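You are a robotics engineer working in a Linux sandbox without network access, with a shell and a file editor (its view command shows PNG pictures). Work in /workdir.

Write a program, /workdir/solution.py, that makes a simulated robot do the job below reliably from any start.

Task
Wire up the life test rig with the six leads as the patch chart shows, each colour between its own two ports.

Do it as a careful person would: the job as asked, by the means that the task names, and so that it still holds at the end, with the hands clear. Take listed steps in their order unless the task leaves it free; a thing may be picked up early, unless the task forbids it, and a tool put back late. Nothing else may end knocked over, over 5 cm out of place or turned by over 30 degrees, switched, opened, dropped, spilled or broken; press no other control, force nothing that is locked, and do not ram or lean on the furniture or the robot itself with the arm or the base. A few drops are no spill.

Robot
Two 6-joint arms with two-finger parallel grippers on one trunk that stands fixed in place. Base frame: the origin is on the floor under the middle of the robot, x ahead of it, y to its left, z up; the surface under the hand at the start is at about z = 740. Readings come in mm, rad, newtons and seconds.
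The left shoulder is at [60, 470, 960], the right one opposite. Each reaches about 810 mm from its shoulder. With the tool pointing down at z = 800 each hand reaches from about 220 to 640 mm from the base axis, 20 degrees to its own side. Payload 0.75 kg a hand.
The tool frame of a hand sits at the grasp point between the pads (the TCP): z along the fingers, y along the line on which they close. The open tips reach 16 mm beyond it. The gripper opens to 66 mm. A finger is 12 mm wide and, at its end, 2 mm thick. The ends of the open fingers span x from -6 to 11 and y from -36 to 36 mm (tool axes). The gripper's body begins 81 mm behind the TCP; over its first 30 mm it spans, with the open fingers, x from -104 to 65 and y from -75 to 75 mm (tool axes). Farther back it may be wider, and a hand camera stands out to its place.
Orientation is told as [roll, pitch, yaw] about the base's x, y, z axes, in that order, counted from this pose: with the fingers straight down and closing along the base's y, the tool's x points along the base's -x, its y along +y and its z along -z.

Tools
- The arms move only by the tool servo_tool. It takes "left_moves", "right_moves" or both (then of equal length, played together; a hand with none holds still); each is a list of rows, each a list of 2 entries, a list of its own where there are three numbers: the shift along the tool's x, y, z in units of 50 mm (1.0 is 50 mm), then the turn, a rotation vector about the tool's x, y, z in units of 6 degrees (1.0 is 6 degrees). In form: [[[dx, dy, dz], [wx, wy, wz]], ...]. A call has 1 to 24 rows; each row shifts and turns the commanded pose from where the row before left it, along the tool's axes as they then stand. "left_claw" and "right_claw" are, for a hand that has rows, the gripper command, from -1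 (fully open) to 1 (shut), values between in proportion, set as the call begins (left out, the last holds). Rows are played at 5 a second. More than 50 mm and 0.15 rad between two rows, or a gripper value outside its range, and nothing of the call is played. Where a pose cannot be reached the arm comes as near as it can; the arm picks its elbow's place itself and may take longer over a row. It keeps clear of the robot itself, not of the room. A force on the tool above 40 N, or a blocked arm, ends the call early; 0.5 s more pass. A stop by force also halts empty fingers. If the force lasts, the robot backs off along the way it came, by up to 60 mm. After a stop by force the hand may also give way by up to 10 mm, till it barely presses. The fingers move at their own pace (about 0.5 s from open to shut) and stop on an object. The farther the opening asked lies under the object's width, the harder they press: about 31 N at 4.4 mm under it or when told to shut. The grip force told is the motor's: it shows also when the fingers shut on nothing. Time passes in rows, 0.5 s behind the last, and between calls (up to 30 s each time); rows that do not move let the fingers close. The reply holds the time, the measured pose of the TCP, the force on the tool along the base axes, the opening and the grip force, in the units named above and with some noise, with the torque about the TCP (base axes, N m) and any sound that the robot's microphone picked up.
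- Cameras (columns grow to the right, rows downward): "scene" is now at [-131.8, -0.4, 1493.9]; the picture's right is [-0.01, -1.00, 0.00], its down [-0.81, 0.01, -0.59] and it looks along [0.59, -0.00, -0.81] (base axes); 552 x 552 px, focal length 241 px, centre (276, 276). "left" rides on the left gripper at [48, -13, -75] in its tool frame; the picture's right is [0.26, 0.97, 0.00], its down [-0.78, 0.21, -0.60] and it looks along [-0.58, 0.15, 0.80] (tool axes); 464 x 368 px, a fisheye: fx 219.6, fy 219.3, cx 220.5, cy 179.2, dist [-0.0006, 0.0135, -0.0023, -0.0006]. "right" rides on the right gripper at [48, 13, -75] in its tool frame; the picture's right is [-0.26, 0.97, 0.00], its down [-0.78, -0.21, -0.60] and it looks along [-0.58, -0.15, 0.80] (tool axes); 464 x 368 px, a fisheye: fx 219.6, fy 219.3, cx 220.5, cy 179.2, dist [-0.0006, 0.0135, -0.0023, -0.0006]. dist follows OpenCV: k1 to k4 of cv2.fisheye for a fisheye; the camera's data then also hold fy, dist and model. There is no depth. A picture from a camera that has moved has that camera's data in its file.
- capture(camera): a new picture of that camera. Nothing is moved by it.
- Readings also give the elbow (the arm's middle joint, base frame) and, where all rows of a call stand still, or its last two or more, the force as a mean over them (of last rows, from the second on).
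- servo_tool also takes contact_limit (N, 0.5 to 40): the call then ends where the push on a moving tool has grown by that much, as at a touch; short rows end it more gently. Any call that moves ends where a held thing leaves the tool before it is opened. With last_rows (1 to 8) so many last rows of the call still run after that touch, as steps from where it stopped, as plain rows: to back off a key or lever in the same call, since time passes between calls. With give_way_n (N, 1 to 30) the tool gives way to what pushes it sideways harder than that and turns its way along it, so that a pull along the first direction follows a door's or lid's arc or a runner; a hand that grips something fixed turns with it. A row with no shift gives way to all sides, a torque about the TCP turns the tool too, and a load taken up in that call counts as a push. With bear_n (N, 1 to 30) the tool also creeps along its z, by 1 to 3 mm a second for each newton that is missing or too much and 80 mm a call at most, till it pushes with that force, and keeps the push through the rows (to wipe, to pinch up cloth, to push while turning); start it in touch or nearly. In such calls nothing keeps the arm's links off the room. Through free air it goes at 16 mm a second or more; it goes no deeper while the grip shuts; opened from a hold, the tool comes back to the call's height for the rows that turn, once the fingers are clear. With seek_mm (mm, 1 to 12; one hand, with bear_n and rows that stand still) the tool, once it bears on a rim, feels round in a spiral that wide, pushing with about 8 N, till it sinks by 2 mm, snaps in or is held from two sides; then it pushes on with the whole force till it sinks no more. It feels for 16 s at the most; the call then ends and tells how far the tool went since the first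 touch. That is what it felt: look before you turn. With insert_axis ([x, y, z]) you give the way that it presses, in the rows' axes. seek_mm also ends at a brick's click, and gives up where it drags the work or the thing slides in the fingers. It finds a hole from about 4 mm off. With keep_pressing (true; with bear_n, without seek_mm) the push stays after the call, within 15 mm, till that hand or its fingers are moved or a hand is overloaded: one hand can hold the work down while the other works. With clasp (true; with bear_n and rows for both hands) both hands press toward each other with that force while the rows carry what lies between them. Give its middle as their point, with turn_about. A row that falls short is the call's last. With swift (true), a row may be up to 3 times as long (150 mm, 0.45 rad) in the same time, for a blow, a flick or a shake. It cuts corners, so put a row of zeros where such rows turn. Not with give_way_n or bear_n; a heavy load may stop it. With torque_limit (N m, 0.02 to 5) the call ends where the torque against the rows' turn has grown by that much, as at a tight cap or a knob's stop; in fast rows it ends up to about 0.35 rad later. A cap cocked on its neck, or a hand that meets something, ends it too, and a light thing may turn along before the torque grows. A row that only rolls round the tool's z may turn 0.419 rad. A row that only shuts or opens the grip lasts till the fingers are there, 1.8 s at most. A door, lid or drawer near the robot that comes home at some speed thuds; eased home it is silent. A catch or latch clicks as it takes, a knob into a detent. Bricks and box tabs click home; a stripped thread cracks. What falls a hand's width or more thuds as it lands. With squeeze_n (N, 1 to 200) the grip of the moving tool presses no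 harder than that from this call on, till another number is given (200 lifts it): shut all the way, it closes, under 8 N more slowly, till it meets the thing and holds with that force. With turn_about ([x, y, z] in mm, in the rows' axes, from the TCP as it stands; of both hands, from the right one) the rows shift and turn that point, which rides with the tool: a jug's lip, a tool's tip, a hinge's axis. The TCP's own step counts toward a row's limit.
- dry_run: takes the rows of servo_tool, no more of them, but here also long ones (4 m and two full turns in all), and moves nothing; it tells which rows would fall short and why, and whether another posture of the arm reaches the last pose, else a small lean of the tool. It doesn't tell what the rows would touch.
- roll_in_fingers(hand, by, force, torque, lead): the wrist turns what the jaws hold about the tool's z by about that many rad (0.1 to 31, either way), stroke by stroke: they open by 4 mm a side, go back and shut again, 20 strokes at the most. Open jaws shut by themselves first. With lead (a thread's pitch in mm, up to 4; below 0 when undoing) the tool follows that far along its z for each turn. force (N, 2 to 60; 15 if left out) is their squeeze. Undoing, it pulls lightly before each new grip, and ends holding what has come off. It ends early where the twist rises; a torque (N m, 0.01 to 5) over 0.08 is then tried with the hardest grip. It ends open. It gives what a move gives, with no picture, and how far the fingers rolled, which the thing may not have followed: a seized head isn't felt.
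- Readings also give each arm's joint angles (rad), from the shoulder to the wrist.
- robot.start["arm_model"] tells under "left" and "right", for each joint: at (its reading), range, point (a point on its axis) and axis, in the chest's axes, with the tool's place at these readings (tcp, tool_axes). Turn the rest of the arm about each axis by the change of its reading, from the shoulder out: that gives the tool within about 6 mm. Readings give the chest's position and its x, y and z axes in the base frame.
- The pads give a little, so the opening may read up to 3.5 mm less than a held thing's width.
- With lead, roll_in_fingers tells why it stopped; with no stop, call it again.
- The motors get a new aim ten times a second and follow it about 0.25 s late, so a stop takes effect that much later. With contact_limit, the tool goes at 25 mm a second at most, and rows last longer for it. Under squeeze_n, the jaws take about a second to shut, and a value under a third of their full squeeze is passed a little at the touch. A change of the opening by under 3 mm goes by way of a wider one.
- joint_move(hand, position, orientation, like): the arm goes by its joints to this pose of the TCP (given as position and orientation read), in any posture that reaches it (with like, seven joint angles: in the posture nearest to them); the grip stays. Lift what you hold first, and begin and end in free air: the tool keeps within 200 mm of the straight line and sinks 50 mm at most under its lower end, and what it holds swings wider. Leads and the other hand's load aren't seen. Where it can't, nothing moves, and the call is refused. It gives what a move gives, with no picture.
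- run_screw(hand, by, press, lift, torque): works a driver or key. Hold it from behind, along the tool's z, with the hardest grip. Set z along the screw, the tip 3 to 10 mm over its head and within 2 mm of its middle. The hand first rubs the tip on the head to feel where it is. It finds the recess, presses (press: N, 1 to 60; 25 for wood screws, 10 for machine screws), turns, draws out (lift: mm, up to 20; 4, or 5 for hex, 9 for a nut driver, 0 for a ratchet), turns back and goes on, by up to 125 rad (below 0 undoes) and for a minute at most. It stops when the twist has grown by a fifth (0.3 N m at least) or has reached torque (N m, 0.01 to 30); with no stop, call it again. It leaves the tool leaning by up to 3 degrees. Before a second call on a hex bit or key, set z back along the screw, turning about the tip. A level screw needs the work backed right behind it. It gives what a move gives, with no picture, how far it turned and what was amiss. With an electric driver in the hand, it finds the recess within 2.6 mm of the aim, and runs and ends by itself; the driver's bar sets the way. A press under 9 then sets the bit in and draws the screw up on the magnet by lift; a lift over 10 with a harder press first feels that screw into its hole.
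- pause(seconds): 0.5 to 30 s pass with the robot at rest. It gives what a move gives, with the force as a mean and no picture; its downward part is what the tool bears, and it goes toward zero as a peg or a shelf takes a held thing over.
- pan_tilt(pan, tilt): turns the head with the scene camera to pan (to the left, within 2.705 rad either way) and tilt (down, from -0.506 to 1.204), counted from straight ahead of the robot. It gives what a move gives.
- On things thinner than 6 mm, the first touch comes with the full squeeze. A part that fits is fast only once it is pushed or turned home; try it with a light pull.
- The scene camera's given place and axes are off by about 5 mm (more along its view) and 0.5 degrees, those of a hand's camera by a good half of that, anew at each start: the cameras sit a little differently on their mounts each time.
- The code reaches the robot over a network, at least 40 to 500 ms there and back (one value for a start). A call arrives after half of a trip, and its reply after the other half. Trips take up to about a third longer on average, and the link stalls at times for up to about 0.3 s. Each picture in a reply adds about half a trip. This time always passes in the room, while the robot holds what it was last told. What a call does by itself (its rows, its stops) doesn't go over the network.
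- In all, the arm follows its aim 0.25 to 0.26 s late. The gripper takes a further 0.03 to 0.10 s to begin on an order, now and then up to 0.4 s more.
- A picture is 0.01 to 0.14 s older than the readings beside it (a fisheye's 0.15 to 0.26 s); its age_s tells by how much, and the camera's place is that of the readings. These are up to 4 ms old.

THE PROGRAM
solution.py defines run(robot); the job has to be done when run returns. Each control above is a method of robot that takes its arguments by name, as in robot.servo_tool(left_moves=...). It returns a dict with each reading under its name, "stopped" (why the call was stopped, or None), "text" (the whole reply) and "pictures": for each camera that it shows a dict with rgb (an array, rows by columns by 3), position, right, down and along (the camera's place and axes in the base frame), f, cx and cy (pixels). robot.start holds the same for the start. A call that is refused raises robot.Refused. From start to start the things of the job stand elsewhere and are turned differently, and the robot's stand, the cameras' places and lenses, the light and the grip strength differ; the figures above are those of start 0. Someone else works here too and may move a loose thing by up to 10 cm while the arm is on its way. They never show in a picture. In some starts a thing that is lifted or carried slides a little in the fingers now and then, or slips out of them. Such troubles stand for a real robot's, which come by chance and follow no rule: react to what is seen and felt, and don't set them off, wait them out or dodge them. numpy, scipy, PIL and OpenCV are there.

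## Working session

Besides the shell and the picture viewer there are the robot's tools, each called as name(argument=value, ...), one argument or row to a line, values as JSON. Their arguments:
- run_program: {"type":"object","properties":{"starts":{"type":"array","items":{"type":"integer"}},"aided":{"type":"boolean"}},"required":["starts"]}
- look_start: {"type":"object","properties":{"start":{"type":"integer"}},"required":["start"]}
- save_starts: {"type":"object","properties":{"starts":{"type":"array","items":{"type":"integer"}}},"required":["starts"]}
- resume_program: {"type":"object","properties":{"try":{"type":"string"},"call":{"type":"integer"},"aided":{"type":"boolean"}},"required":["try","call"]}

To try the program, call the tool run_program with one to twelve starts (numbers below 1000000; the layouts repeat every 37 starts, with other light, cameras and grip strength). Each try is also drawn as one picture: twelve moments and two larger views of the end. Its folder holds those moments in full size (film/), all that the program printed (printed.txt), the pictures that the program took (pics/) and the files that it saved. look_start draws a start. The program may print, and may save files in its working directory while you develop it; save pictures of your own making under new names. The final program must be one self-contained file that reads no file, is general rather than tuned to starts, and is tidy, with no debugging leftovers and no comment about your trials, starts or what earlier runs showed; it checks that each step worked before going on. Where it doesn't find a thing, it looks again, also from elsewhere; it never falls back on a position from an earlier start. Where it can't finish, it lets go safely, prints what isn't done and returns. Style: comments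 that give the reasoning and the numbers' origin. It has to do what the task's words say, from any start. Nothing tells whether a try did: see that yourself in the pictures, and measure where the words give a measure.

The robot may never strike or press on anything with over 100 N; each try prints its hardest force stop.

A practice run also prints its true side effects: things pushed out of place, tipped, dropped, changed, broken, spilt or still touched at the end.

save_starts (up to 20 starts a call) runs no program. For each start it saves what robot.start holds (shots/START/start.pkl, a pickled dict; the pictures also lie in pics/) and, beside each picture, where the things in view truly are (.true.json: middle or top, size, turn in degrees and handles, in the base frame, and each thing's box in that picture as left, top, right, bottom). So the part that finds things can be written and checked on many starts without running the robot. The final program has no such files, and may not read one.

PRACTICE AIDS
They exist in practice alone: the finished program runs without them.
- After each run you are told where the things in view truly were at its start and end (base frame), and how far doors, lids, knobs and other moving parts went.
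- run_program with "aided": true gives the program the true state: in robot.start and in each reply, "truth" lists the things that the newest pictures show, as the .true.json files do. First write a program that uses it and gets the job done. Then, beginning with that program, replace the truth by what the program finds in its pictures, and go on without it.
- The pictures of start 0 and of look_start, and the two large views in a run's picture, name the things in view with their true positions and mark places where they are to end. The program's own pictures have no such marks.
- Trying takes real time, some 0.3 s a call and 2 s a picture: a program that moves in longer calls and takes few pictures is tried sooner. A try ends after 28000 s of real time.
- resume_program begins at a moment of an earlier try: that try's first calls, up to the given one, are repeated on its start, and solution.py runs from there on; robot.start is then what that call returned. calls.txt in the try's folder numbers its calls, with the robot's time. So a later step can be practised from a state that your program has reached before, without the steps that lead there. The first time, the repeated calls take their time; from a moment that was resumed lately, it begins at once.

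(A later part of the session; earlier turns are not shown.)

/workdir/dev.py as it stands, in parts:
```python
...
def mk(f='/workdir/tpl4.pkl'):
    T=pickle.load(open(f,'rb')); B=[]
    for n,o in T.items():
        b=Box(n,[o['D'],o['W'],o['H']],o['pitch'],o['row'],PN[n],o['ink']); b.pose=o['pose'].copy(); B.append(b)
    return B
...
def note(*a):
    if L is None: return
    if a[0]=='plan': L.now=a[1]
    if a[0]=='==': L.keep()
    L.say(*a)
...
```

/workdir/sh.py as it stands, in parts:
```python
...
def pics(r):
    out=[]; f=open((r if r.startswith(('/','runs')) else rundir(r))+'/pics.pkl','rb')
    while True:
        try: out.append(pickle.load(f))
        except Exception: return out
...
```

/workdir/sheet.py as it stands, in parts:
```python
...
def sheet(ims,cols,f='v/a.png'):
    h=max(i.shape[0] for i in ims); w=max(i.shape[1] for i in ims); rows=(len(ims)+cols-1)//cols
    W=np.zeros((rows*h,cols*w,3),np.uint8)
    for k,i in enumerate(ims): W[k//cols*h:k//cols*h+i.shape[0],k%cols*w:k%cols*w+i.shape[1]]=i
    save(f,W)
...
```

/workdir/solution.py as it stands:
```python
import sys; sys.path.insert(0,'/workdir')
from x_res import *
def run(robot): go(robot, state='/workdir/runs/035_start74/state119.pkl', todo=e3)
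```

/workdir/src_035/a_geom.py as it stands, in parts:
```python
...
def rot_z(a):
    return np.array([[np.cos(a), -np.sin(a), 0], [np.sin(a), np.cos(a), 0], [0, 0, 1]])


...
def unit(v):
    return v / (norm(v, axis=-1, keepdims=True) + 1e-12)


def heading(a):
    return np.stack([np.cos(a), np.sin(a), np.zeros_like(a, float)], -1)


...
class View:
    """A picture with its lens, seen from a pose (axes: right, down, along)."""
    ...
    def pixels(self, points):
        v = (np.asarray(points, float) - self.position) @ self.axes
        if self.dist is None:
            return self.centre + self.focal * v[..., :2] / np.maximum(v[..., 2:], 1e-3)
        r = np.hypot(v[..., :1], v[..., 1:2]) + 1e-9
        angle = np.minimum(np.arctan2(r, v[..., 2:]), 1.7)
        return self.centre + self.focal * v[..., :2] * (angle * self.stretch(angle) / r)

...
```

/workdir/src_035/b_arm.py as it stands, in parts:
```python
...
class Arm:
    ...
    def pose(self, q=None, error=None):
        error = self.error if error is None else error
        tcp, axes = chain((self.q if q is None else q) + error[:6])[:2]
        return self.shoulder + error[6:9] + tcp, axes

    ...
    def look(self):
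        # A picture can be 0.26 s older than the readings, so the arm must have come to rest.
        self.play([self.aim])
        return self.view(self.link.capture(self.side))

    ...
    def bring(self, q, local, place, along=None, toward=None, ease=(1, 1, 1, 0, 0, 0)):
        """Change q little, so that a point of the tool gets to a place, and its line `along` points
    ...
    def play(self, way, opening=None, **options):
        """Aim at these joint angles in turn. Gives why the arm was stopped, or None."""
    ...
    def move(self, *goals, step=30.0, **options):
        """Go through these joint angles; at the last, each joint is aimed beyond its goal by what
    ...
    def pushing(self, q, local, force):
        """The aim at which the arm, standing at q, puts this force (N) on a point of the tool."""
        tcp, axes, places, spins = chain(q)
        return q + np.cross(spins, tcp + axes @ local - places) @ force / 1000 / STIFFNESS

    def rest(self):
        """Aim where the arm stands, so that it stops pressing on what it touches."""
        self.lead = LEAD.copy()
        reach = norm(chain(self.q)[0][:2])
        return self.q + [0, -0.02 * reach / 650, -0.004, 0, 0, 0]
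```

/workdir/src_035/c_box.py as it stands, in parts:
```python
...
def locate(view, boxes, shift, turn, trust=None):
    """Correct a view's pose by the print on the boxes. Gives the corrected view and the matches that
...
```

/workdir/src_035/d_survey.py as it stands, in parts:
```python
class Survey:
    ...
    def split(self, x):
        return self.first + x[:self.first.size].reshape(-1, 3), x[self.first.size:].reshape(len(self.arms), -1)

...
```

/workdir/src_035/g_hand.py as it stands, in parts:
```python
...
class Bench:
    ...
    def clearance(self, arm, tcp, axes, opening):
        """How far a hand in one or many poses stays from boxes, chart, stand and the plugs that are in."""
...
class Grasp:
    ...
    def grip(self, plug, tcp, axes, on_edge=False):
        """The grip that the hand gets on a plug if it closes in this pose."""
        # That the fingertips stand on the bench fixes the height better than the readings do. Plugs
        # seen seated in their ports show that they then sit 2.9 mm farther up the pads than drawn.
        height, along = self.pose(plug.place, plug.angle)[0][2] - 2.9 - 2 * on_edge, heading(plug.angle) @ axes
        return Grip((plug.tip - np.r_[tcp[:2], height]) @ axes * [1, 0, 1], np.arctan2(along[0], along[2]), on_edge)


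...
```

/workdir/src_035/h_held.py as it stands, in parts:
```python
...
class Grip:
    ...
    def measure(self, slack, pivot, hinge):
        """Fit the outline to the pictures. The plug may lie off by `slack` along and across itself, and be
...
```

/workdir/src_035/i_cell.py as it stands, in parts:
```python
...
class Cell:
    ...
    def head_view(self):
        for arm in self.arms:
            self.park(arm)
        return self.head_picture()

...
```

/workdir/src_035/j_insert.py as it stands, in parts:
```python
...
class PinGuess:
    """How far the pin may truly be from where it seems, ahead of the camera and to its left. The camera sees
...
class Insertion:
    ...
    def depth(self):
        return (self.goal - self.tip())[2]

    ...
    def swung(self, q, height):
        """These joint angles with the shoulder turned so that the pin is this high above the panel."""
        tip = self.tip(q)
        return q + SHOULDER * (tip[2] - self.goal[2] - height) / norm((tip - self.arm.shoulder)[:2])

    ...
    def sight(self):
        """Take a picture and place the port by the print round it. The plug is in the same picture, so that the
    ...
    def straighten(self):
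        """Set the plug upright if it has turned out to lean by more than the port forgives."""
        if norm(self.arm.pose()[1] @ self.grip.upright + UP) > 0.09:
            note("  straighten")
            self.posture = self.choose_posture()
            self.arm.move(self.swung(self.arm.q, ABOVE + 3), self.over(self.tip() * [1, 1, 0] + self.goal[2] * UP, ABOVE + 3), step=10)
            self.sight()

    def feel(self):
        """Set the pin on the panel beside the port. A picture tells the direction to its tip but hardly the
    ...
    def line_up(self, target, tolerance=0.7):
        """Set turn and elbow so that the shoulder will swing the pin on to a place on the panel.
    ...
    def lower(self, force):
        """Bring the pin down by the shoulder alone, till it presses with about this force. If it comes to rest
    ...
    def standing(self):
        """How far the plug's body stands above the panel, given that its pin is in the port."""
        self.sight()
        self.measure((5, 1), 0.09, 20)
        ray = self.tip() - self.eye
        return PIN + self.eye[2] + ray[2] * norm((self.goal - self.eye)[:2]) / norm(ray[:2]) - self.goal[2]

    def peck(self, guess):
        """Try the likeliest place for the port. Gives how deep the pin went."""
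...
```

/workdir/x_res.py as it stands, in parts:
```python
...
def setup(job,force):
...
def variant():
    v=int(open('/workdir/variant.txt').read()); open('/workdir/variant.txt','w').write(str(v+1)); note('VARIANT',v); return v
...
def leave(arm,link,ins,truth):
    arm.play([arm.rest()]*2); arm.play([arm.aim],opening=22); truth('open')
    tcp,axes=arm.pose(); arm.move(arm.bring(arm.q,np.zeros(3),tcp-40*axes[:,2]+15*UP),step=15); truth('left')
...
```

```bash
cd /workdir && python - <<'E'
from sh import pics
import cv2,numpy as np
from dev import *
ims=[]
for r in ('38_74','39_74','40_74'):
    P=pics(r); row=[]
    for p in P[-2:]:
        rgb=cv2.imdecode(p['rgb'],1); v=View(dict(p,rgb=rgb),*p['view']); c=v.pixels([606,-166,795]).astype(int)
        w=45 if p is P[-2] else 30
        row.append(cv2.resize(rgb[max(c[1]-w,0):c[1]+w,c[0]-w:c[0]+w,::-1][::-1,::-1],(450,450),interpolation=cv2.INTER_CUBIC))
    ims.append(np.vstack(row))
cv2.imwrite('v/a.png',np.hstack(ims))
E
```

```text
(no output)
```

View /workdir/v/a.png

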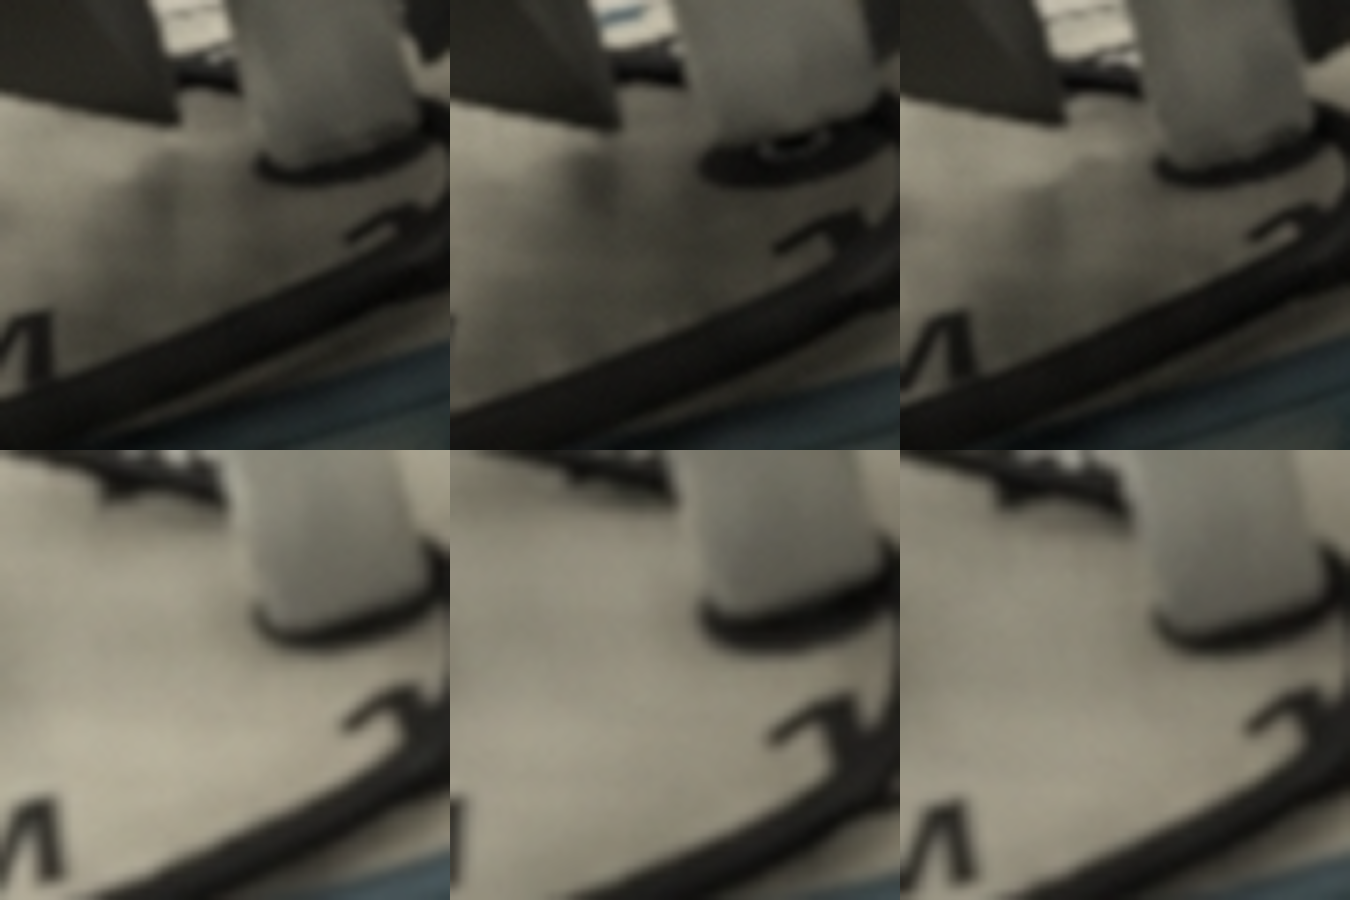

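```bash
cd /workdir && python - <<'E'
from sh import pics
for r,i in (('36_74',0),('37_74',0),('40_74',-1),('35_74',33),('35_74',34),('35_74',-1)):
    p=pics(r)[i]; print(r,p['cam'],[(t['name'],[int(x) for x in t['centre']]) for t in p['truth'] if 'lead' not in t['name']])
P=pics('35_74')
for i,p in enumerate(P):
    t=[(t['centre'],t['yaw'],t['tilt']) for t in p['truth'] if t['name']=='white plug' and t['centre'][0]>590 and t['centre'][2]<830]
    if t: print(i,p['cam'],p['tag'],t)
E
```

```text
36_74 right [('red plug', [443, 243, 747]), ('green plug', [516, -452, 746]), ('black plug', [606, -125, 813]), ('black plug', [607, -40, 813]), ('yellow plug', [338, 367, 746]), ('yellow plug', [331, 330, 746]), ('blue plug', [326, 209, 746]), ('blue plug', [331, 171, 746]), ('white plug', [418, -373, 746]), ('white plug', [606, -166, 815])]
37_74 right [('red plug', [445, 282, 746]), ('red plug', [443, 243, 747]), ('green plug', [531, -486, 746]), ('black plug', [606, -125, 813]), ('black plug', [607, -40, 813]), ('yellow plug', [338, 367, 746]), ('yellow plug', [331, 330, 746]), ('blue plug', [326, 209, 746]), ('blue plug', [331, 171, 746]), ('white plug', [424, -378, 746])]
40_74 right [('red plug', [445, 282, 746]), ('red plug', [443, 243, 747]), ('green plug', [531, -486, 746]), ('black plug', [606, -125, 813]), ('black plug', [607, -40, 813]), ('yellow plug', [338, 367, 746]), ('yellow plug', [331, 330, 746]), ('blue plug', [326, 209, 746]), ('blue plug', [331, 171, 746]), ('white plug', [423, -378, 746])]
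35_74 right [('green plug', [516, -453, 746]), ('green plug', [531, -486, 746]), ('black plug', [606, -125, 813]), ('black plug', [607, -40, 813]), ('yellow plug', [338, 367, 746]), ('yellow plug', [331, 330, 746]), ('white plug', [606, -157, 827]), ('cycle counter', [615, -189, 770]), ('sample block', [472, -61, 766]), ('battery box', [618, 5, 770])]
35_74 right [('green plug', [516, -453, 746]), ('green plug', [531, -486, 746]), ('black plug', [607, -40, 813]), ('yellow plug', [338, 367, 746]), ('yellow plug', [331, 330, 746]), ('white plug', [420, -378, 746]), ('white plug', [603, -167, 815]), ('cycle counter', [615, -189, 770]), ('sample block', [472, -61, 766]), ('battery box', [618, 5, 770])]
35_74 scene [('red plug', [457, -20, 798]), ('green plug', [605, 50, 813]), ('green plug', [454, 23, 798]), ('black plug', [606, -125, 813]), ('yellow plug', [461, -62, 798]), ('yellow plug', [602, -209, 813]), ('blue plug', [600, -251, 813]), ('blue plug', [464, -105, 798]), ('white plug', [468, -148, 798]), ('white plug', [604, -166, 815])]
33 right white [([606.0, -157.0, 827.0], -95.0, 6)]
34 right inspect [([603.0, -167.0, 815.0], -107.0, 2)]
35 right hover [([603.0, -167.0, 815.0], -107.0, 2)]
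36 right grip [([603.0, -167.0, 815.0], -106.0, 2)]
37 right white [([604.0, -167.0, 815.0], -106.0, 2)]
38 right white [([604.0, -167.0, 815.0], -106.0, 2)]
39 scene  [([604.0, -166.0, 815.0], -106.0, 2)]
42 left grip [([604.0, -166.0, 815.0], -106.0, 2)]
43 scene hang [([604.0, -166.0, 815.0], -106.0, 2)]
44 scene hang [([604.0, -166.0, 815.0], -106.0, 2)]
45 scene laid [([604.0, -166.0, 815.0], -106.0, 2)]
46 right inspect [([604.0, -166.0, 815.0], -106.0, 2)]
51 right yellow [([604.0, -166.0, 815.0], -106.0, 2)]
52 right yellow [([604.0, -167.0, 815.0], -107.0, 2)]
56 right yellow [([603.0, -167.0, 815.0], -107.0, 2)]
60 right hover [([603.0, -167.0, 815.0], -107.0, 2)]
61 right hover [([603.0, -167.0, 815.0], -107.0, 2)]
62 right hover [([603.0, -167.0, 815.0], -107.0, 2)]
63 right hover [([603.0, -167.0, 815.0], -107.0, 2)]
64 scene  [([603.0, -167.0, 815.0], -107.0, 2)]
65 left inspect [([603.0, -167.0, 815.0], -107.0, 2)]
66 right hover [([603.0, -167.0, 815.0], -107.0, 2)]
67 right hover [([603.0, -167.0, 815.0], -107.0, 2)]
68 right hover [([603.0, -167.0, 815.0], -107.0, 2)]
69 right hover [([603.0, -167.0, 815.0], -107.0, 2)]
70 scene hang [([603.0, -167.0, 815.0], -107.0, 2)]
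71 scene hang [([603.0, -167.0, 815.0], -107.0, 2)]
72 scene laid [([603.0, -167.0, 815.0], -107.0, 2)]
87 right grip [([604.0, -166.0, 815.0], -107.0, 2)]
105 left red [([604.0, -166.0, 815.0], -107.0, 2)]
106 left red [([604.0, -166.0, 815.0], -107.0, 2)]
107 scene  [([604.0, -166.0, 815.0], -107.0, 2)]
108 right inspect [([604.0, -166.0, 815.0], -107.0, 2)]
109 right hover [([604.0, -166.0, 815.0], -107.0, 2)]
110 scene hang [([604.0, -166.0, 815.0], -107.0, 2)]
111 scene hang [([604.0, -166.0, 815.0], -107.0, 2)]
112 scene laid [([604.0, -166.0, 815.0], -107.0, 2)]
118 left green [([604.0, -166.0, 815.0], -107.0, 2)]
119 left green [([604.0, -166.0, 815.0], -107.0, 2)]
131 left green [([604.0, -166.0, 815.0], -107.0, 2)]
132 scene  [([604.0, -166.0, 815.0], -107.0, 2)]
```

```bash
cd /workdir && python - <<'E'
from sh import pics
import cv2,numpy as np
from dev import *
B=mk(); ims=[]
for r,idx in (('38_74',(-2,-1)),('39_74',(-2,-1)),('40_74',(-2,-1))):
    P=pics(r); row=[]
    for i in idx:
        p=P[i]; rgb=cv2.imdecode(p['rgb'],1); v=View(dict(p,rgb=rgb),*p['view'])
        for b,q in zip(B,p['boxes']): b.pose=q
        t=locate(v,B,3,0.03,B[[b.name for b in B].index('counter')]); v=t[0] if t else v
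        port=[b for b in B if b.name=='counter'][0].port('1'); c=v.pixels(port).astype(int); w=30 if i==-2 else 22; s=450/2/w
        im=cv2.resize(rgb[c[1]-w:c[1]+w,c[0]-w:c[0]+w,::-1],(450,450),interpolation=cv2.INTER_CUBIC)
        def draw(pts,col): cv2.polylines(im,[((v.pixels(pts)-c+w+0.5)*s).astype(np.int32)],True,col,1)
        draw(port+7*heading(np.linspace(0,6.28,30)),(0,255,0))
        for h,col in ((0,(0,0,255)),(2,(255,255,0))):
            draw(port+np.array([[6.2,6.2,h],[6.2,-6.2,h],[-6.2,-6.2,h],[-6.2,6.2,h]])@rot_z(rad(-97)).T,col)
        row.append(im[::-1,::-1]); print(r,i,t and len(t[1]))
    ims.append(np.vstack(row))
cv2.imwrite('v/a.png',np.hstack(ims))
E
```

```text
38_74 -2 6
38_74 -1 9
39_74 -2 5
39_74 -1 9
40_74 -2 6
40_74 -1 9
```

View /workdir/v/a.png

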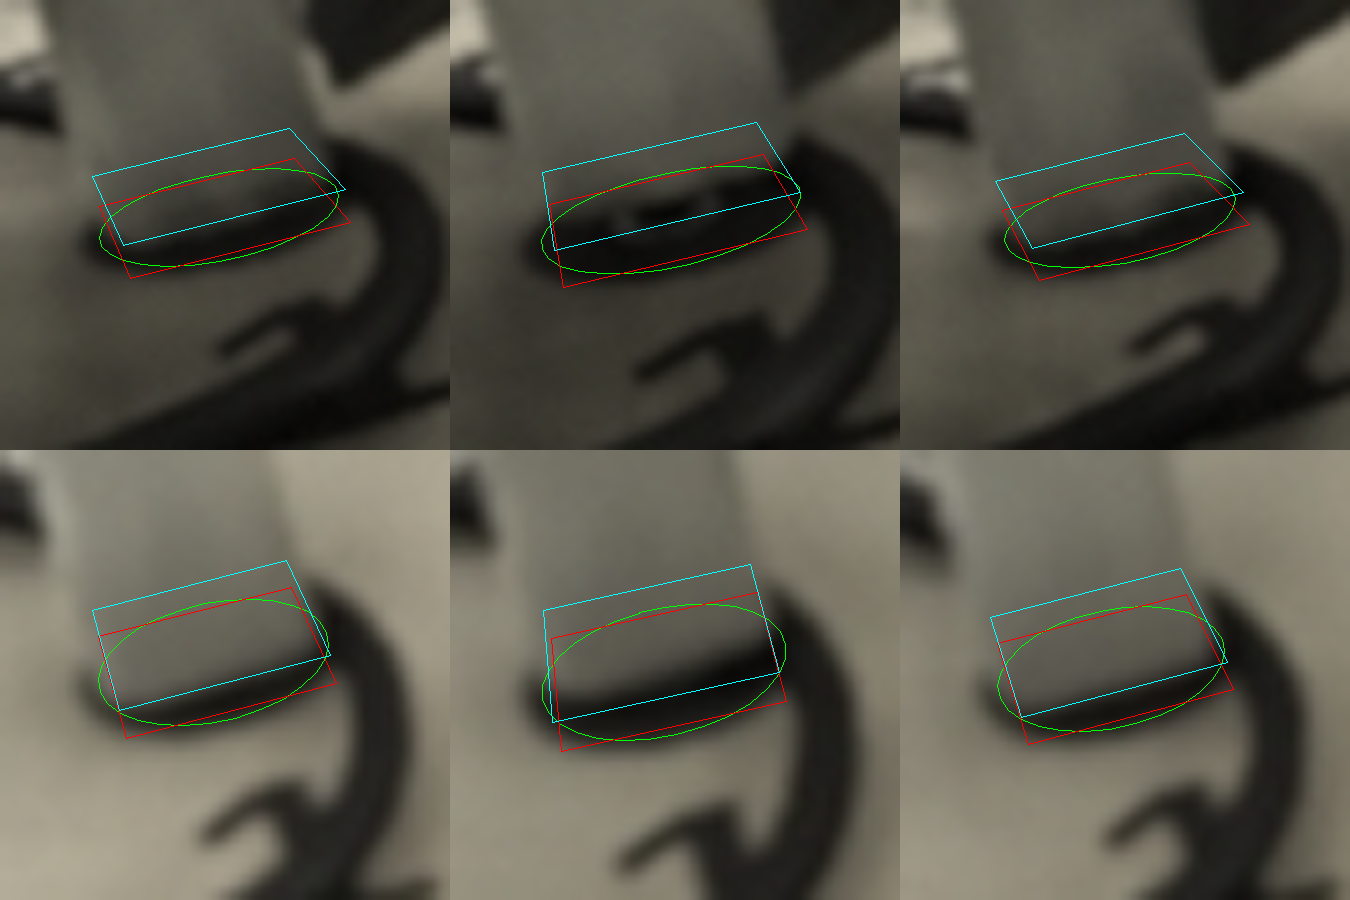

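```bash
cd /workdir && cat > st_proud3.py <<'E'
import sys,glob,re,numpy as np,cv2
from sh import pics
from dev import View,mk,Bench
from sheet import sheet
ims=[]; B=mk()
for r in sys.argv[1:]:
  for d in sorted(glob.glob(f'runs/{int(r):03d}_*')):
    P=pics(d); L=open(d+'/log.txt').read().split('\n'); k=0
    for i,l in enumerate(L):
        m=re.match(r'    #(\d+) pic (\d+)',l)
        if m: k=int(m[2])
        if l.startswith('plan'): job=l.split()[1:6]
        if l.startswith('PECK 0 True'):
            p=P[k]
            for b,q in zip(B,p['boxes']): b.pose=q
            port=[b for b in B if b.name==job[3]][0].port(job[4])
            later=[t for p in P[k+1:] for t in p['truth'] or [] if t['name']==job[0]+' plug' and t['tilt']<12 and t['centre'][2]<823 and np.linalg.norm(np.subtract(t['centre'],port)[:2])<22]
            base=798 if job[3]=='sample' else 813
            if later and later[-1]['centre'][2]-base>1.5:
                rgb=cv2.imdecode(p['rgb'],1); v=View(dict(p,rgb=rgb),*p['view']); c=v.pixels(port).astype(int); w=60
                im=cv2.resize(cv2.getRectSubPix(rgb,(2*w,2*w),(float(c[0]),float(c[1]+15)))[::-1,::-1],(360,360),interpolation=cv2.INTER_CUBIC)
                im=(255*(im/255.)**0.7).astype(np.uint8)
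                cv2.putText(im,f"{r}_{d.split('start')[1]} {k} {job[0]} {job[3][0]}{job[4]} z{later[0]['centre'][2]-base:.0f},{later[-1]['centre'][2]-base:.0f}",(5,14),0,0.5,(255,255,0),2); ims.append(im)
sheet(ims,4)
E
python st_proud3.py 32 35
```

```text
(no output)
```

View /workdir/v/a.png

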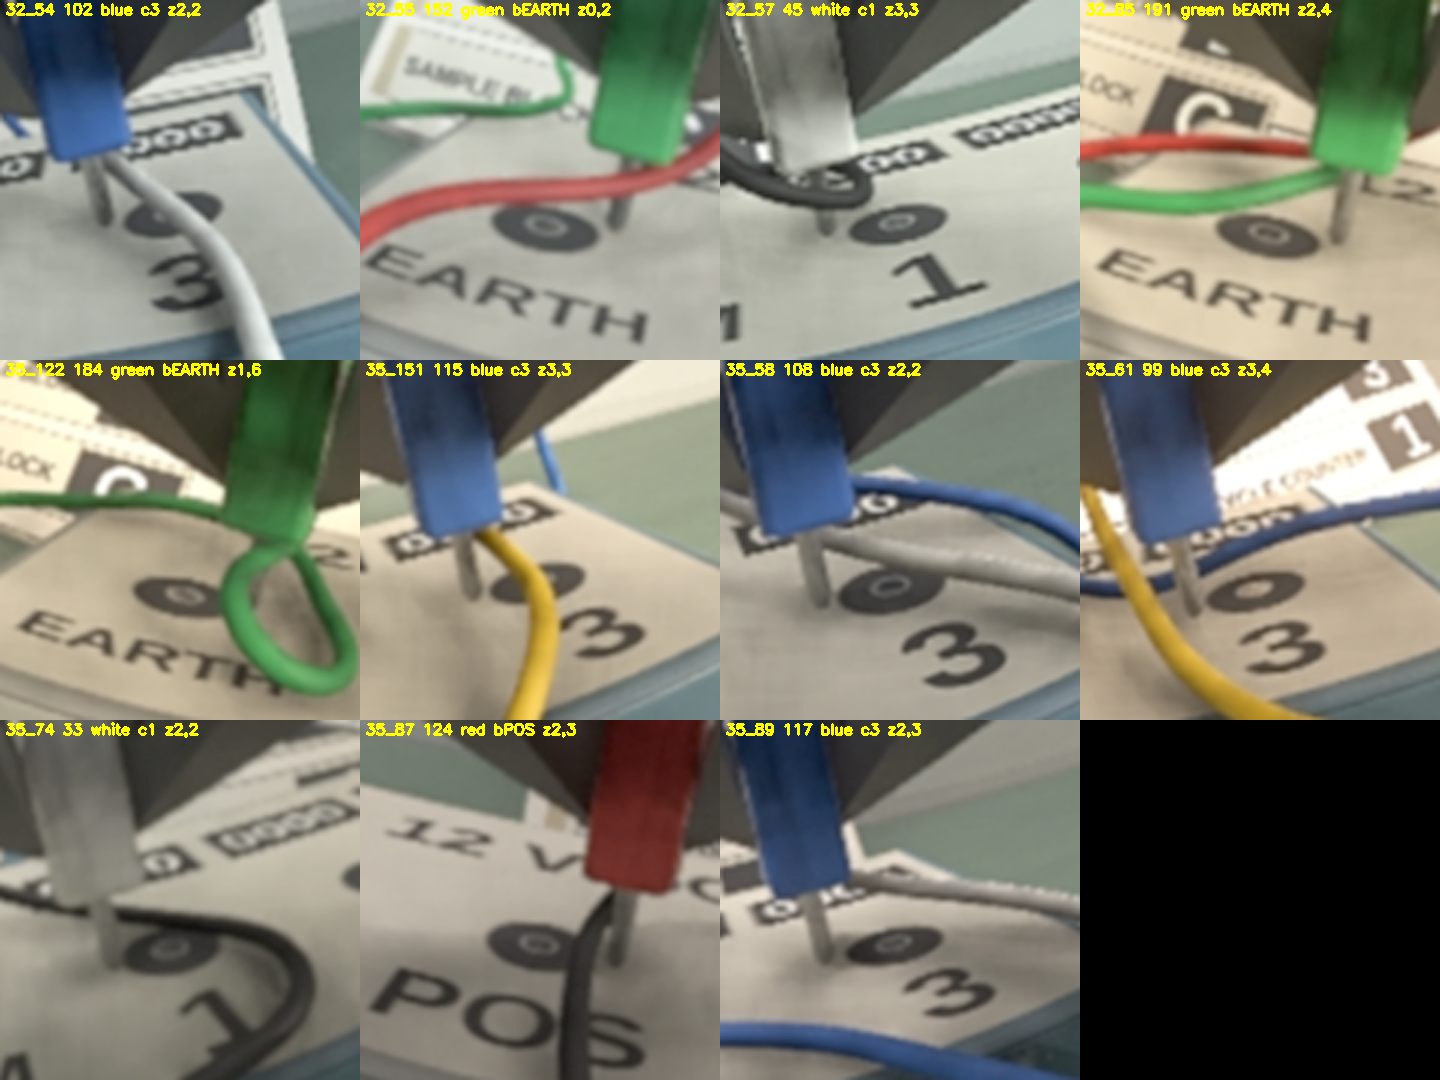

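```bash
cd /workdir && sed -e "s/if later and later\[-1\]\['centre'\]\[2\]-base>1.5:/if later and later[-1]['centre'][2]-base<1.5 and job[4] in ('3','EARTH','1','POS') and job[3]!='sample':/; s/(360,360)/(200,200)/; s/sheet(ims,4)/sheet(ims,8)/; s/,0,0.5,(255,255,0),2)/,0,0.35,(255,255,0),1)/" st_proud3.py > st_proud4.py; python st_proud4.py 35
```

```text
(no output)
```

View /workdir/v/a.png

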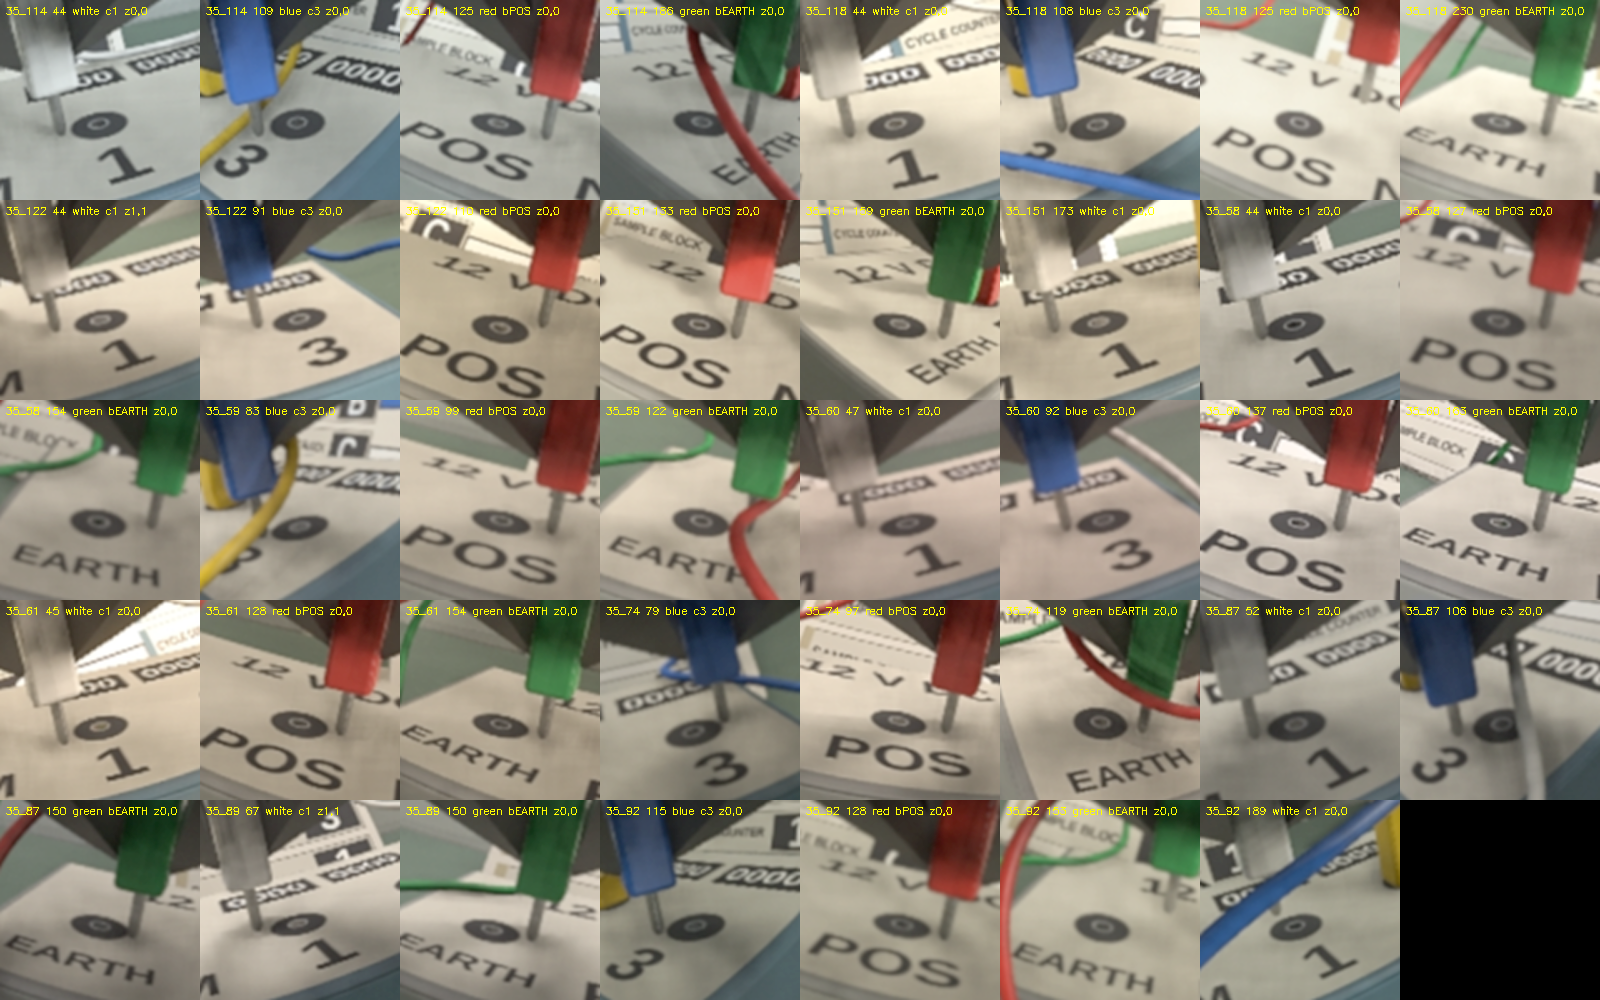

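```bash
cd /workdir && python st_snap.py 32 35 > o1.txt; python - <<'E'
import re
rows=[]
for l in open('/workdir/o1.txt'):
    w=l.split(); z=int(w[6]); seq=re.findall(r'(\d+):(-?[\d.]+)(\*?)',l)
    k=[i for i,s in enumerate(seq) if s[2]]
    if not k: print('nosnap',l.strip()); continue
    k=k[0]; pre=[(int(f),float(d)) for f,d,_ in seq[:k]]
    rows.append((z,pre[-2:] ,int(seq[k][0]),float(seq[k][1]),float(seq[-1][1]),' '.join(w[:4]),'E' in w))
print(len(rows))
for r in sorted(rows,key=lambda r:(r[0]>1,r[3])):
    if r[0]>0 or r[2]>=15 or (r[1] and r[1][-1][1]>10.5) or r[3]<13.1: print(r)
E
```

```text
nosnap 32 t85 gre bEARTH z 2 4 t 1 tilt0 0 12:12.4[0.1,-0.4] 15:12.9[1.1,-0.6] E 6:11.9[1.1,-0.3]
244
(1, [(6, 8.2)], 9, 12.0, 13.5, '32 t77 whi sC', False)
(0, [(6, 6.4)], 9, 12.0, 13.6, '35 t92 yel c2', False)
(0, [(6, 8.1)], 9, 12.1, 13.7, '32 t57 blu sB', False)
(0, [(6, 1.6), (9, 6.8)], 12, 12.2, 13.7, '32 t51 red sFEED', False)
(0, [(6, 4.5)], 9, 12.3, 14.1, '32 t49 red sFEED', False)
(0, [(6, 1.1), (9, 4.6)], 12, 12.3, 14.0, '32 t81 blu sB', False)
(0, [(6, 7.6)], 9, 12.3, 14.2, '35 t87 gre sEARTH', False)
(0, [(6, 1.6), (9, 7.6)], 12, 12.4, 13.9, '32 t53 gre sEARTH', False)
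(1, [(6, 6.8), (9, 10.9)], 12, 12.4, 12.8, '32 t81 blu c3', False)
(0, [(6, 7.7)], 9, 12.4, 14.2, '35 t61 gre bEARTH', False)
(0, [(6, 7.0)], 9, 12.5, 13.8, '32 t55 yel c2', False)
(0, [(6, 7.4)], 9, 12.5, 13.9, '32 t57 red sFEED', False)
(0, [(6, 1.6), (9, 7.1)], 12, 12.5, 13.1, '35 118 red bPOS', False)
(1, [(6, 6.4), (9, 8.5)], 12, 12.5, 12.8, '35 t59 gre sEARTH', False)
(0, [], 6, 12.6, 13.2, '35 t59 red bPOS', False)
(1, [(9, 7.0), (12, 9.0)], 15, 12.7, 13.1, '32 t55 red sFEED', False)
(0, [(6, 8.3)], 9, 12.8, 14.1, '32 t49 bla cCOM', False)
(0, [(6, 8.1)], 9, 12.8, 13.9, '32 t51 gre sEARTH', False)
(0, [(6, 8.3)], 9, 12.9, 13.7, '32 t77 blu sB', False)
(0, [(9, 2.9), (12, 7.9)], 15, 12.9, 13.6, '35 t60 gre sEARTH', False)
(0, [(9, 1.3), (12, 4.4)], 15, 12.9, 14.1, '35 t92 blu sB', False)
(0, [(6, 7.4)], 9, 13.0, 13.6, '32 t54 gre sEARTH', False)
(0, [(6, 7.1)], 9, 13.0, 14.1, '35 118 whi c1', False)
(0, [(6, 7.6)], 9, 13.0, 13.8, '35 122 yel c2', False)
(0, [(6, 1.9)], 9, 13.0, 13.6, '35 t74 red sFEED', False)
(0, [(9, 8.5), (12, 9.8)], 15, 13.1, 13.3, '35 t60 yel c2', False)
(1, [(9, 8.9), (12, 9.6)], 15, 13.2, 13.5, '35 t89 whi c1', False)
(1, [(9, 3.2), (12, 9.1)], 15, 13.3, 13.6, '32 t85 gre sEARTH', False)
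(1, [(6, 6.9), (9, 10.1)], 12, 13.3, 13.4, '35 t59 bla cCOM', False)
(0, [(6, 6.9), (9, 11.4)], 12, 13.4, 13.6, '35 t87 yel sA', False)
(0, [(12, 8.4), (15, 10.1)], 15, 13.4, 13.7, '35 t89 yel c2', False)
(0, [(9, 0.8), (12, 5.9)], 15, 13.5, 13.8, '32 t54 red bPOS', False)
(0, [(9, 1.2), (12, 8.1)], 15, 13.5, 13.8, '35 118 gre bEARTH', False)
(1, [(9, 8.6), (12, 9.9)], 15, 13.5, 13.9, '35 151 gre sEARTH', False)
(0, [(6, 7.0), (9, 10.9)], 12, 13.6, 13.7, '32 t50 yel sA', False)
(1, [(6, 3.5), (9, 9.8)], 12, 13.6, 13.9, '32 t52 bla cCOM', False)
(0, [(6, 7.0), (9, 10.9)], 12, 13.6, 13.7, '32 t54 blu sB', False)
(1, [(6, 6.7)], 9, 13.6, 14.0, '35 114 bla bNEG', False)
(0, [(6, 10.7)], 9, 13.6, 13.7, '35 t58 yel c2', False)
(0, [(6, 6.7), (9, 11.9)], 12, 13.7, 13.9, '32 t81 bla cCOM', False)
(0, [(6, 6.7), (9, 11.5)], 12, 13.7, 14.0, '35 t60 red bPOS', False)
(0, [(9, 1.9), (12, 7.6)], 15, 13.7, 13.9, '35 t60 red sFEED', False)
(0, [(9, 1.2), (12, 6.8)], 15, 13.7, 14.1, '35 t87 blu c3', False)
(0, [(9, 2.4), (12, 8.6)], 15, 13.7, 13.9, '35 t92 whi c1', False)
(0, [(6, 11.1), (9, 11.2)], 12, 13.8, 15.2, '32 t50 blu c3', False)
(0, [(6, 7.5), (9, 11.7)], 12, 13.8, 14.1, '32 t53 blu c3', False)
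(0, [(6, 7.2), (9, 12.2)], 12, 13.8, 14.0, '32 t53 blu sB', False)
(0, [(9, 1.1), (12, 6.4)], 15, 13.8, 14.0, '32 t81 yel c2', False)
(0, [(6, 7.6), (9, 12.0)], 12, 13.8, 13.9, '35 114 blu sB', False)
(0, [(9, 3.1), (12, 9.0)], 15, 13.8, 14.0, '35 t87 blu sB', False)
(0, [(6, 7.3), (9, 12.1)], 12, 13.8, 14.0, '35 t89 whi sC', False)
(1, [(6, 9.6)], 9, 13.8, 13.9, '35 t89 blu sB', False)
(0, [(9, 6.5), (12, 11.2)], 15, 13.9, 14.0, '32 t52 gre sEARTH', False)
(1, [(6, 3.4), (9, 9.5)], 12, 13.9, 14.0, '32 t81 whi sC', False)
(0, [(6, 7.2), (9, 12.0)], 12, 13.9, 13.9, '35 t58 blu sB', False)
(0, [(6, 8.0), (9, 11.4)], 12, 14.0, 14.2, '32 t56 whi c1', False)
(0, [(6, 7.8), (9, 12.0)], 12, 14.0, 14.2, '32 t85 red bPOS', False)
(0, [(6, 7.1), (9, 11.9)], 12, 14.0, 14.0, '32 t85 red sFEED', False)
(0, [(6, 7.3), (9, 12.2)], 12, 14.0, 14.4, '35 114 red bPOS', False)
(1, [(9, 10.7), (12, 10.9)], 15, 14.2, 14.6, '32 t49 blu sB', False)
(1, [(6, 10.6)], 9, 14.2, 14.8, '32 t53 gre bEARTH', True)
(0, [(6, 6.1), (9, 11.4)], 12, 14.2, 14.4, '35 151 gre bEARTH', False)
(0, [(6, 6.0), (9, 12.1)], 12, 14.2, 14.4, '35 t92 bla bNEG', False)
(0, [(6, 6.9), (9, 11.8)], 12, 14.3, 14.4, '32 t57 gre sEARTH', False)
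(0, [(9, 1.7), (12, 11.4)], 15, 14.3, 14.5, '32 t85 bla bNEG', False)
(0, [(9, 3.8), (12, 11.4)], 15, 14.3, 14.5, '35 114 gre sEARTH', False)
(0, [(6, 7.6), (9, 12.4)], 12, 14.3, 14.5, '35 t59 yel c2', False)
(0, [(6, 12.3)], 9, 14.3, 14.4, '35 t61 bla cCOM', False)
(0, [(9, 1.5), (12, 8.7)], 15, 14.3, 14.6, '35 t61 red bPOS', False)
(0, [(9, 1.2), (12, 9.1)], 15, 14.3, 14.5, '35 t74 red bPOS', False)
(0, [(9, 2.7), (12, 9.2)], 15, 14.4, 14.7, '35 t59 yel sA', False)
(0, [(9, 1.4), (12, 8.1)], 15, 14.4, 14.6, '35 t61 yel sA', False)
(0, [(9, 1.4), (12, 9.3)], 15, 14.5, 15.6, '32 t57 bla bNEG', False)
(0, [(9, 1.5), (12, 7.7)], 15, 14.5, 15.1, '35 t59 blu sB', False)
(0, [(9, 1.9), (12, 10.2)], 15, 14.7, 15.0, '35 t59 blu c3', False)
(0, [(9, 7.7), (12, 10.5)], 15, 14.7, 15.0, '35 t74 blu sB', False)
(0, [(6, 10.8), (9, 11.0)], 12, 14.8, 15.0, '32 t50 bla bNEG', False)
(0, [(6, 8.2), (9, 10.8)], 12, 15.0, 15.1, '35 151 yel sA', False)
(0, [(12, 7.7), (15, 11.3)], 15, 15.2, 15.5, '35 122 red sFEED', False)
(0, [(6, 12.9)], 9, 17.7, 18.1, '32 t57 bla cCOM', True)
(2, [(9, 4.8), (12, 9.4)], 15, 11.6, 12.3, '32 t54 blu c3', False)
(4, [(9, 9.2), (12, 11.3)], 15, 12.4, 12.2, '35 t61 blu c3', False)
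(2, [(6, 3.2), (9, 9.2)], 12, 12.5, 13.8, '32 t55 gre bEARTH', False)
(3, [(9, 7.1), (12, 11.4)], 15, 12.5, 12.8, '35 t87 red bPOS', False)
(3, [(9, 11.6), (12, 12.3)], 15, 12.6, 13.0, '35 t89 blu c3', False)
(2, [(9, 9.5), (12, 11.4)], 15, 12.7, 13.1, '35 t74 whi c1', False)
(2, [(9, 12.0), (12, 12.4)], 15, 12.9, 13.1, '35 t58 blu c3', False)
(3, [(9, 8.6), (12, 12.2)], 15, 13.2, 13.2, '35 151 blu c3', False)
(6, [(6, 6.0), (9, 11.0)], 12, 13.6, 14.2, '35 122 gre bEARTH', False)
(15, [(6, 7.8)], 9, 13.7, 13.9, '32 t85 whi sC', False)
```

```bash
cd /workdir && cat >> x_res.py <<'E'
def wiggle(arm,ins,F,r):
    q=arm.q.copy(); base=arm.rest()-q-SHOULDER*0.018; way=[]
    for a in np.arange(1,17)*np.pi/4:
        p=arm.bring(q,ins.grip.tip,ins.tip(q)+r*heading(a)*(a<12),ins.grip.upright,-UP,np.ones(6))
        way.append(arm.pushing(p,ins.grip.tip,F*UP)+base)
    st=arm.play(way); note('wiggle',F,r,ins.off(ins.tip()),st or '')
def e4(job):
    cell,arm,link,ins,truth=setup(job,17); v=variant()
    ins.play([arm.rest()]*2); note('standing',ins.standing())
    for F,r in ((6,3),(9,5),(12,5),(15,7),(20,7)):
        wiggle(arm,ins,F,r)
        if ins.depth()<3: break
        note('standing',ins.standing())
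    if ins.depth()>3: return
    arm.move(ins.swung(arm.q,ABOVE)); ins.sight(); ins.measure((5,1),0.3,29); ins.straighten()
    outward=unit((ins.goal-arm.shoulder)*[1,1,0])
    for turn in (0,-np.pi/2,np.pi/2,np.pi):
        way=rot_z(turn)@outward; side=np.cross(UP,way)
        ins.line_up(ins.goal+5*side-4*way,1.5); ins.lower(2)
        q=arm.q; stroke=[arm.bring(q,ins.grip.tip,ins.tip()+l*way) for l in range(5,46,5)]
        stroke=[arm.aim+x-q for x in itertools.takewhile(lambda x:cell.bench.clearance(arm,*arm.pose(x),12)>0,stroke)]
        a=arm.aim; ins.play(stroke or [a]); note('swept',len(stroke),ins.off(ins.tip())); arm.look()
        ins.play(stroke[::-2]+[a]); ins.sight()
    ins.measure((5,1),0.3,29); ins.straighten(); ins.feel(); ins.snaps=link.snaps
    guess=PinGuess(ins.tip()-ins.eye)
    for _ in range(3):
        if ins.peck(guess)>3: break
    ins.play([arm.rest()]*2); note('standing',ins.standing())
    leave(arm,link,ins,truth); cell.held=None; cell.head_view()
E
echo 0 > variant.txt; sed -i 's/todo=e3/todo=e4/' solution.py
```

```text
(no output)
```

resume_program(
  try="035_start74",
  call=153,
  aided=true,
)

```text
start 74: the program ran to its end; ended at 452 s after 83 calls; force stops 0; side effects: none; picture: runs/041_start74/film.png
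truly, at the start (base frame, mm): red lead middle [570.0, 244.0, 743.0]; red plug middle [443.0, 243.0, 747.0], turned -100.0 degrees; green lead middle [640.0, -418.0, 743.0]; green plug middle [516.0, -451.0, 747.0], turned -68.0 degrees; green plug middle [531.0, -486.0, 746.0], turned -67.0 degrees; black lead middle [549.0, -299.0, 743.0]; black plug middle [442.0, -224.0, 746.0], turned -110.0 degrees; black plug middle [430.0, -260.0, 746.0], turned -110.0 degrees; yellow lead middle [459.0, 324.0, 743.0]; yellow plug middle [338.0, 367.0, 746.0], turned -101.0 degrees; yellow plug middle [331.0, 330.0, 746.0], turned -101.0 degrees; blue lead middle [454.0, 206.0, 743.0]; blue plug middle [326.0, 209.0, 746.0], turned -79.0 degrees; blue plug middle [331.0, 171.0, 746.0], turned -80.0 degrees; white lead middle [537.0, -406.0, 743.0]; white plug middle [417.0, -359.0, 746.0], turned -103.0 degrees
truly, at the end (base frame, mm): red lead middle [570.0, 244.0, 743.0]; red plug middle [445.0, 282.0, 746.0], turned -98.0 degrees; red plug middle [443.0, 243.0, 747.0], turned -100.0 degrees; green lead middle [640.0, -419.0, 743.0]; green plug middle [531.0, -486.0, 746.0], turned -67.0 degrees; black lead middle [608.0, -122.0, 825.0]; black plug middle [607.0, -40.0, 813.0], turned -79.0 degrees; yellow lead middle [459.0, 324.0, 743.0]; yellow plug middle [338.0, 367.0, 746.0], turned -101.0 degrees; yellow plug middle [331.0, 330.0, 746.0], turned -101.0 degrees; blue lead middle [454.0, 206.0, 743.0]; blue plug middle [326.0, 209.0, 746.0], turned -79.0 degrees; blue plug middle [331.0, 171.0, 746.0], turned -80.0 degrees; white lead middle [581.0, -247.0, 789.0]; white plug middle [426.0, -379.0, 746.0], turned 129.0 degrees; bright switch middle [372.0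, 495.0, 744.0], turned -96.0 degrees
filled 2
```

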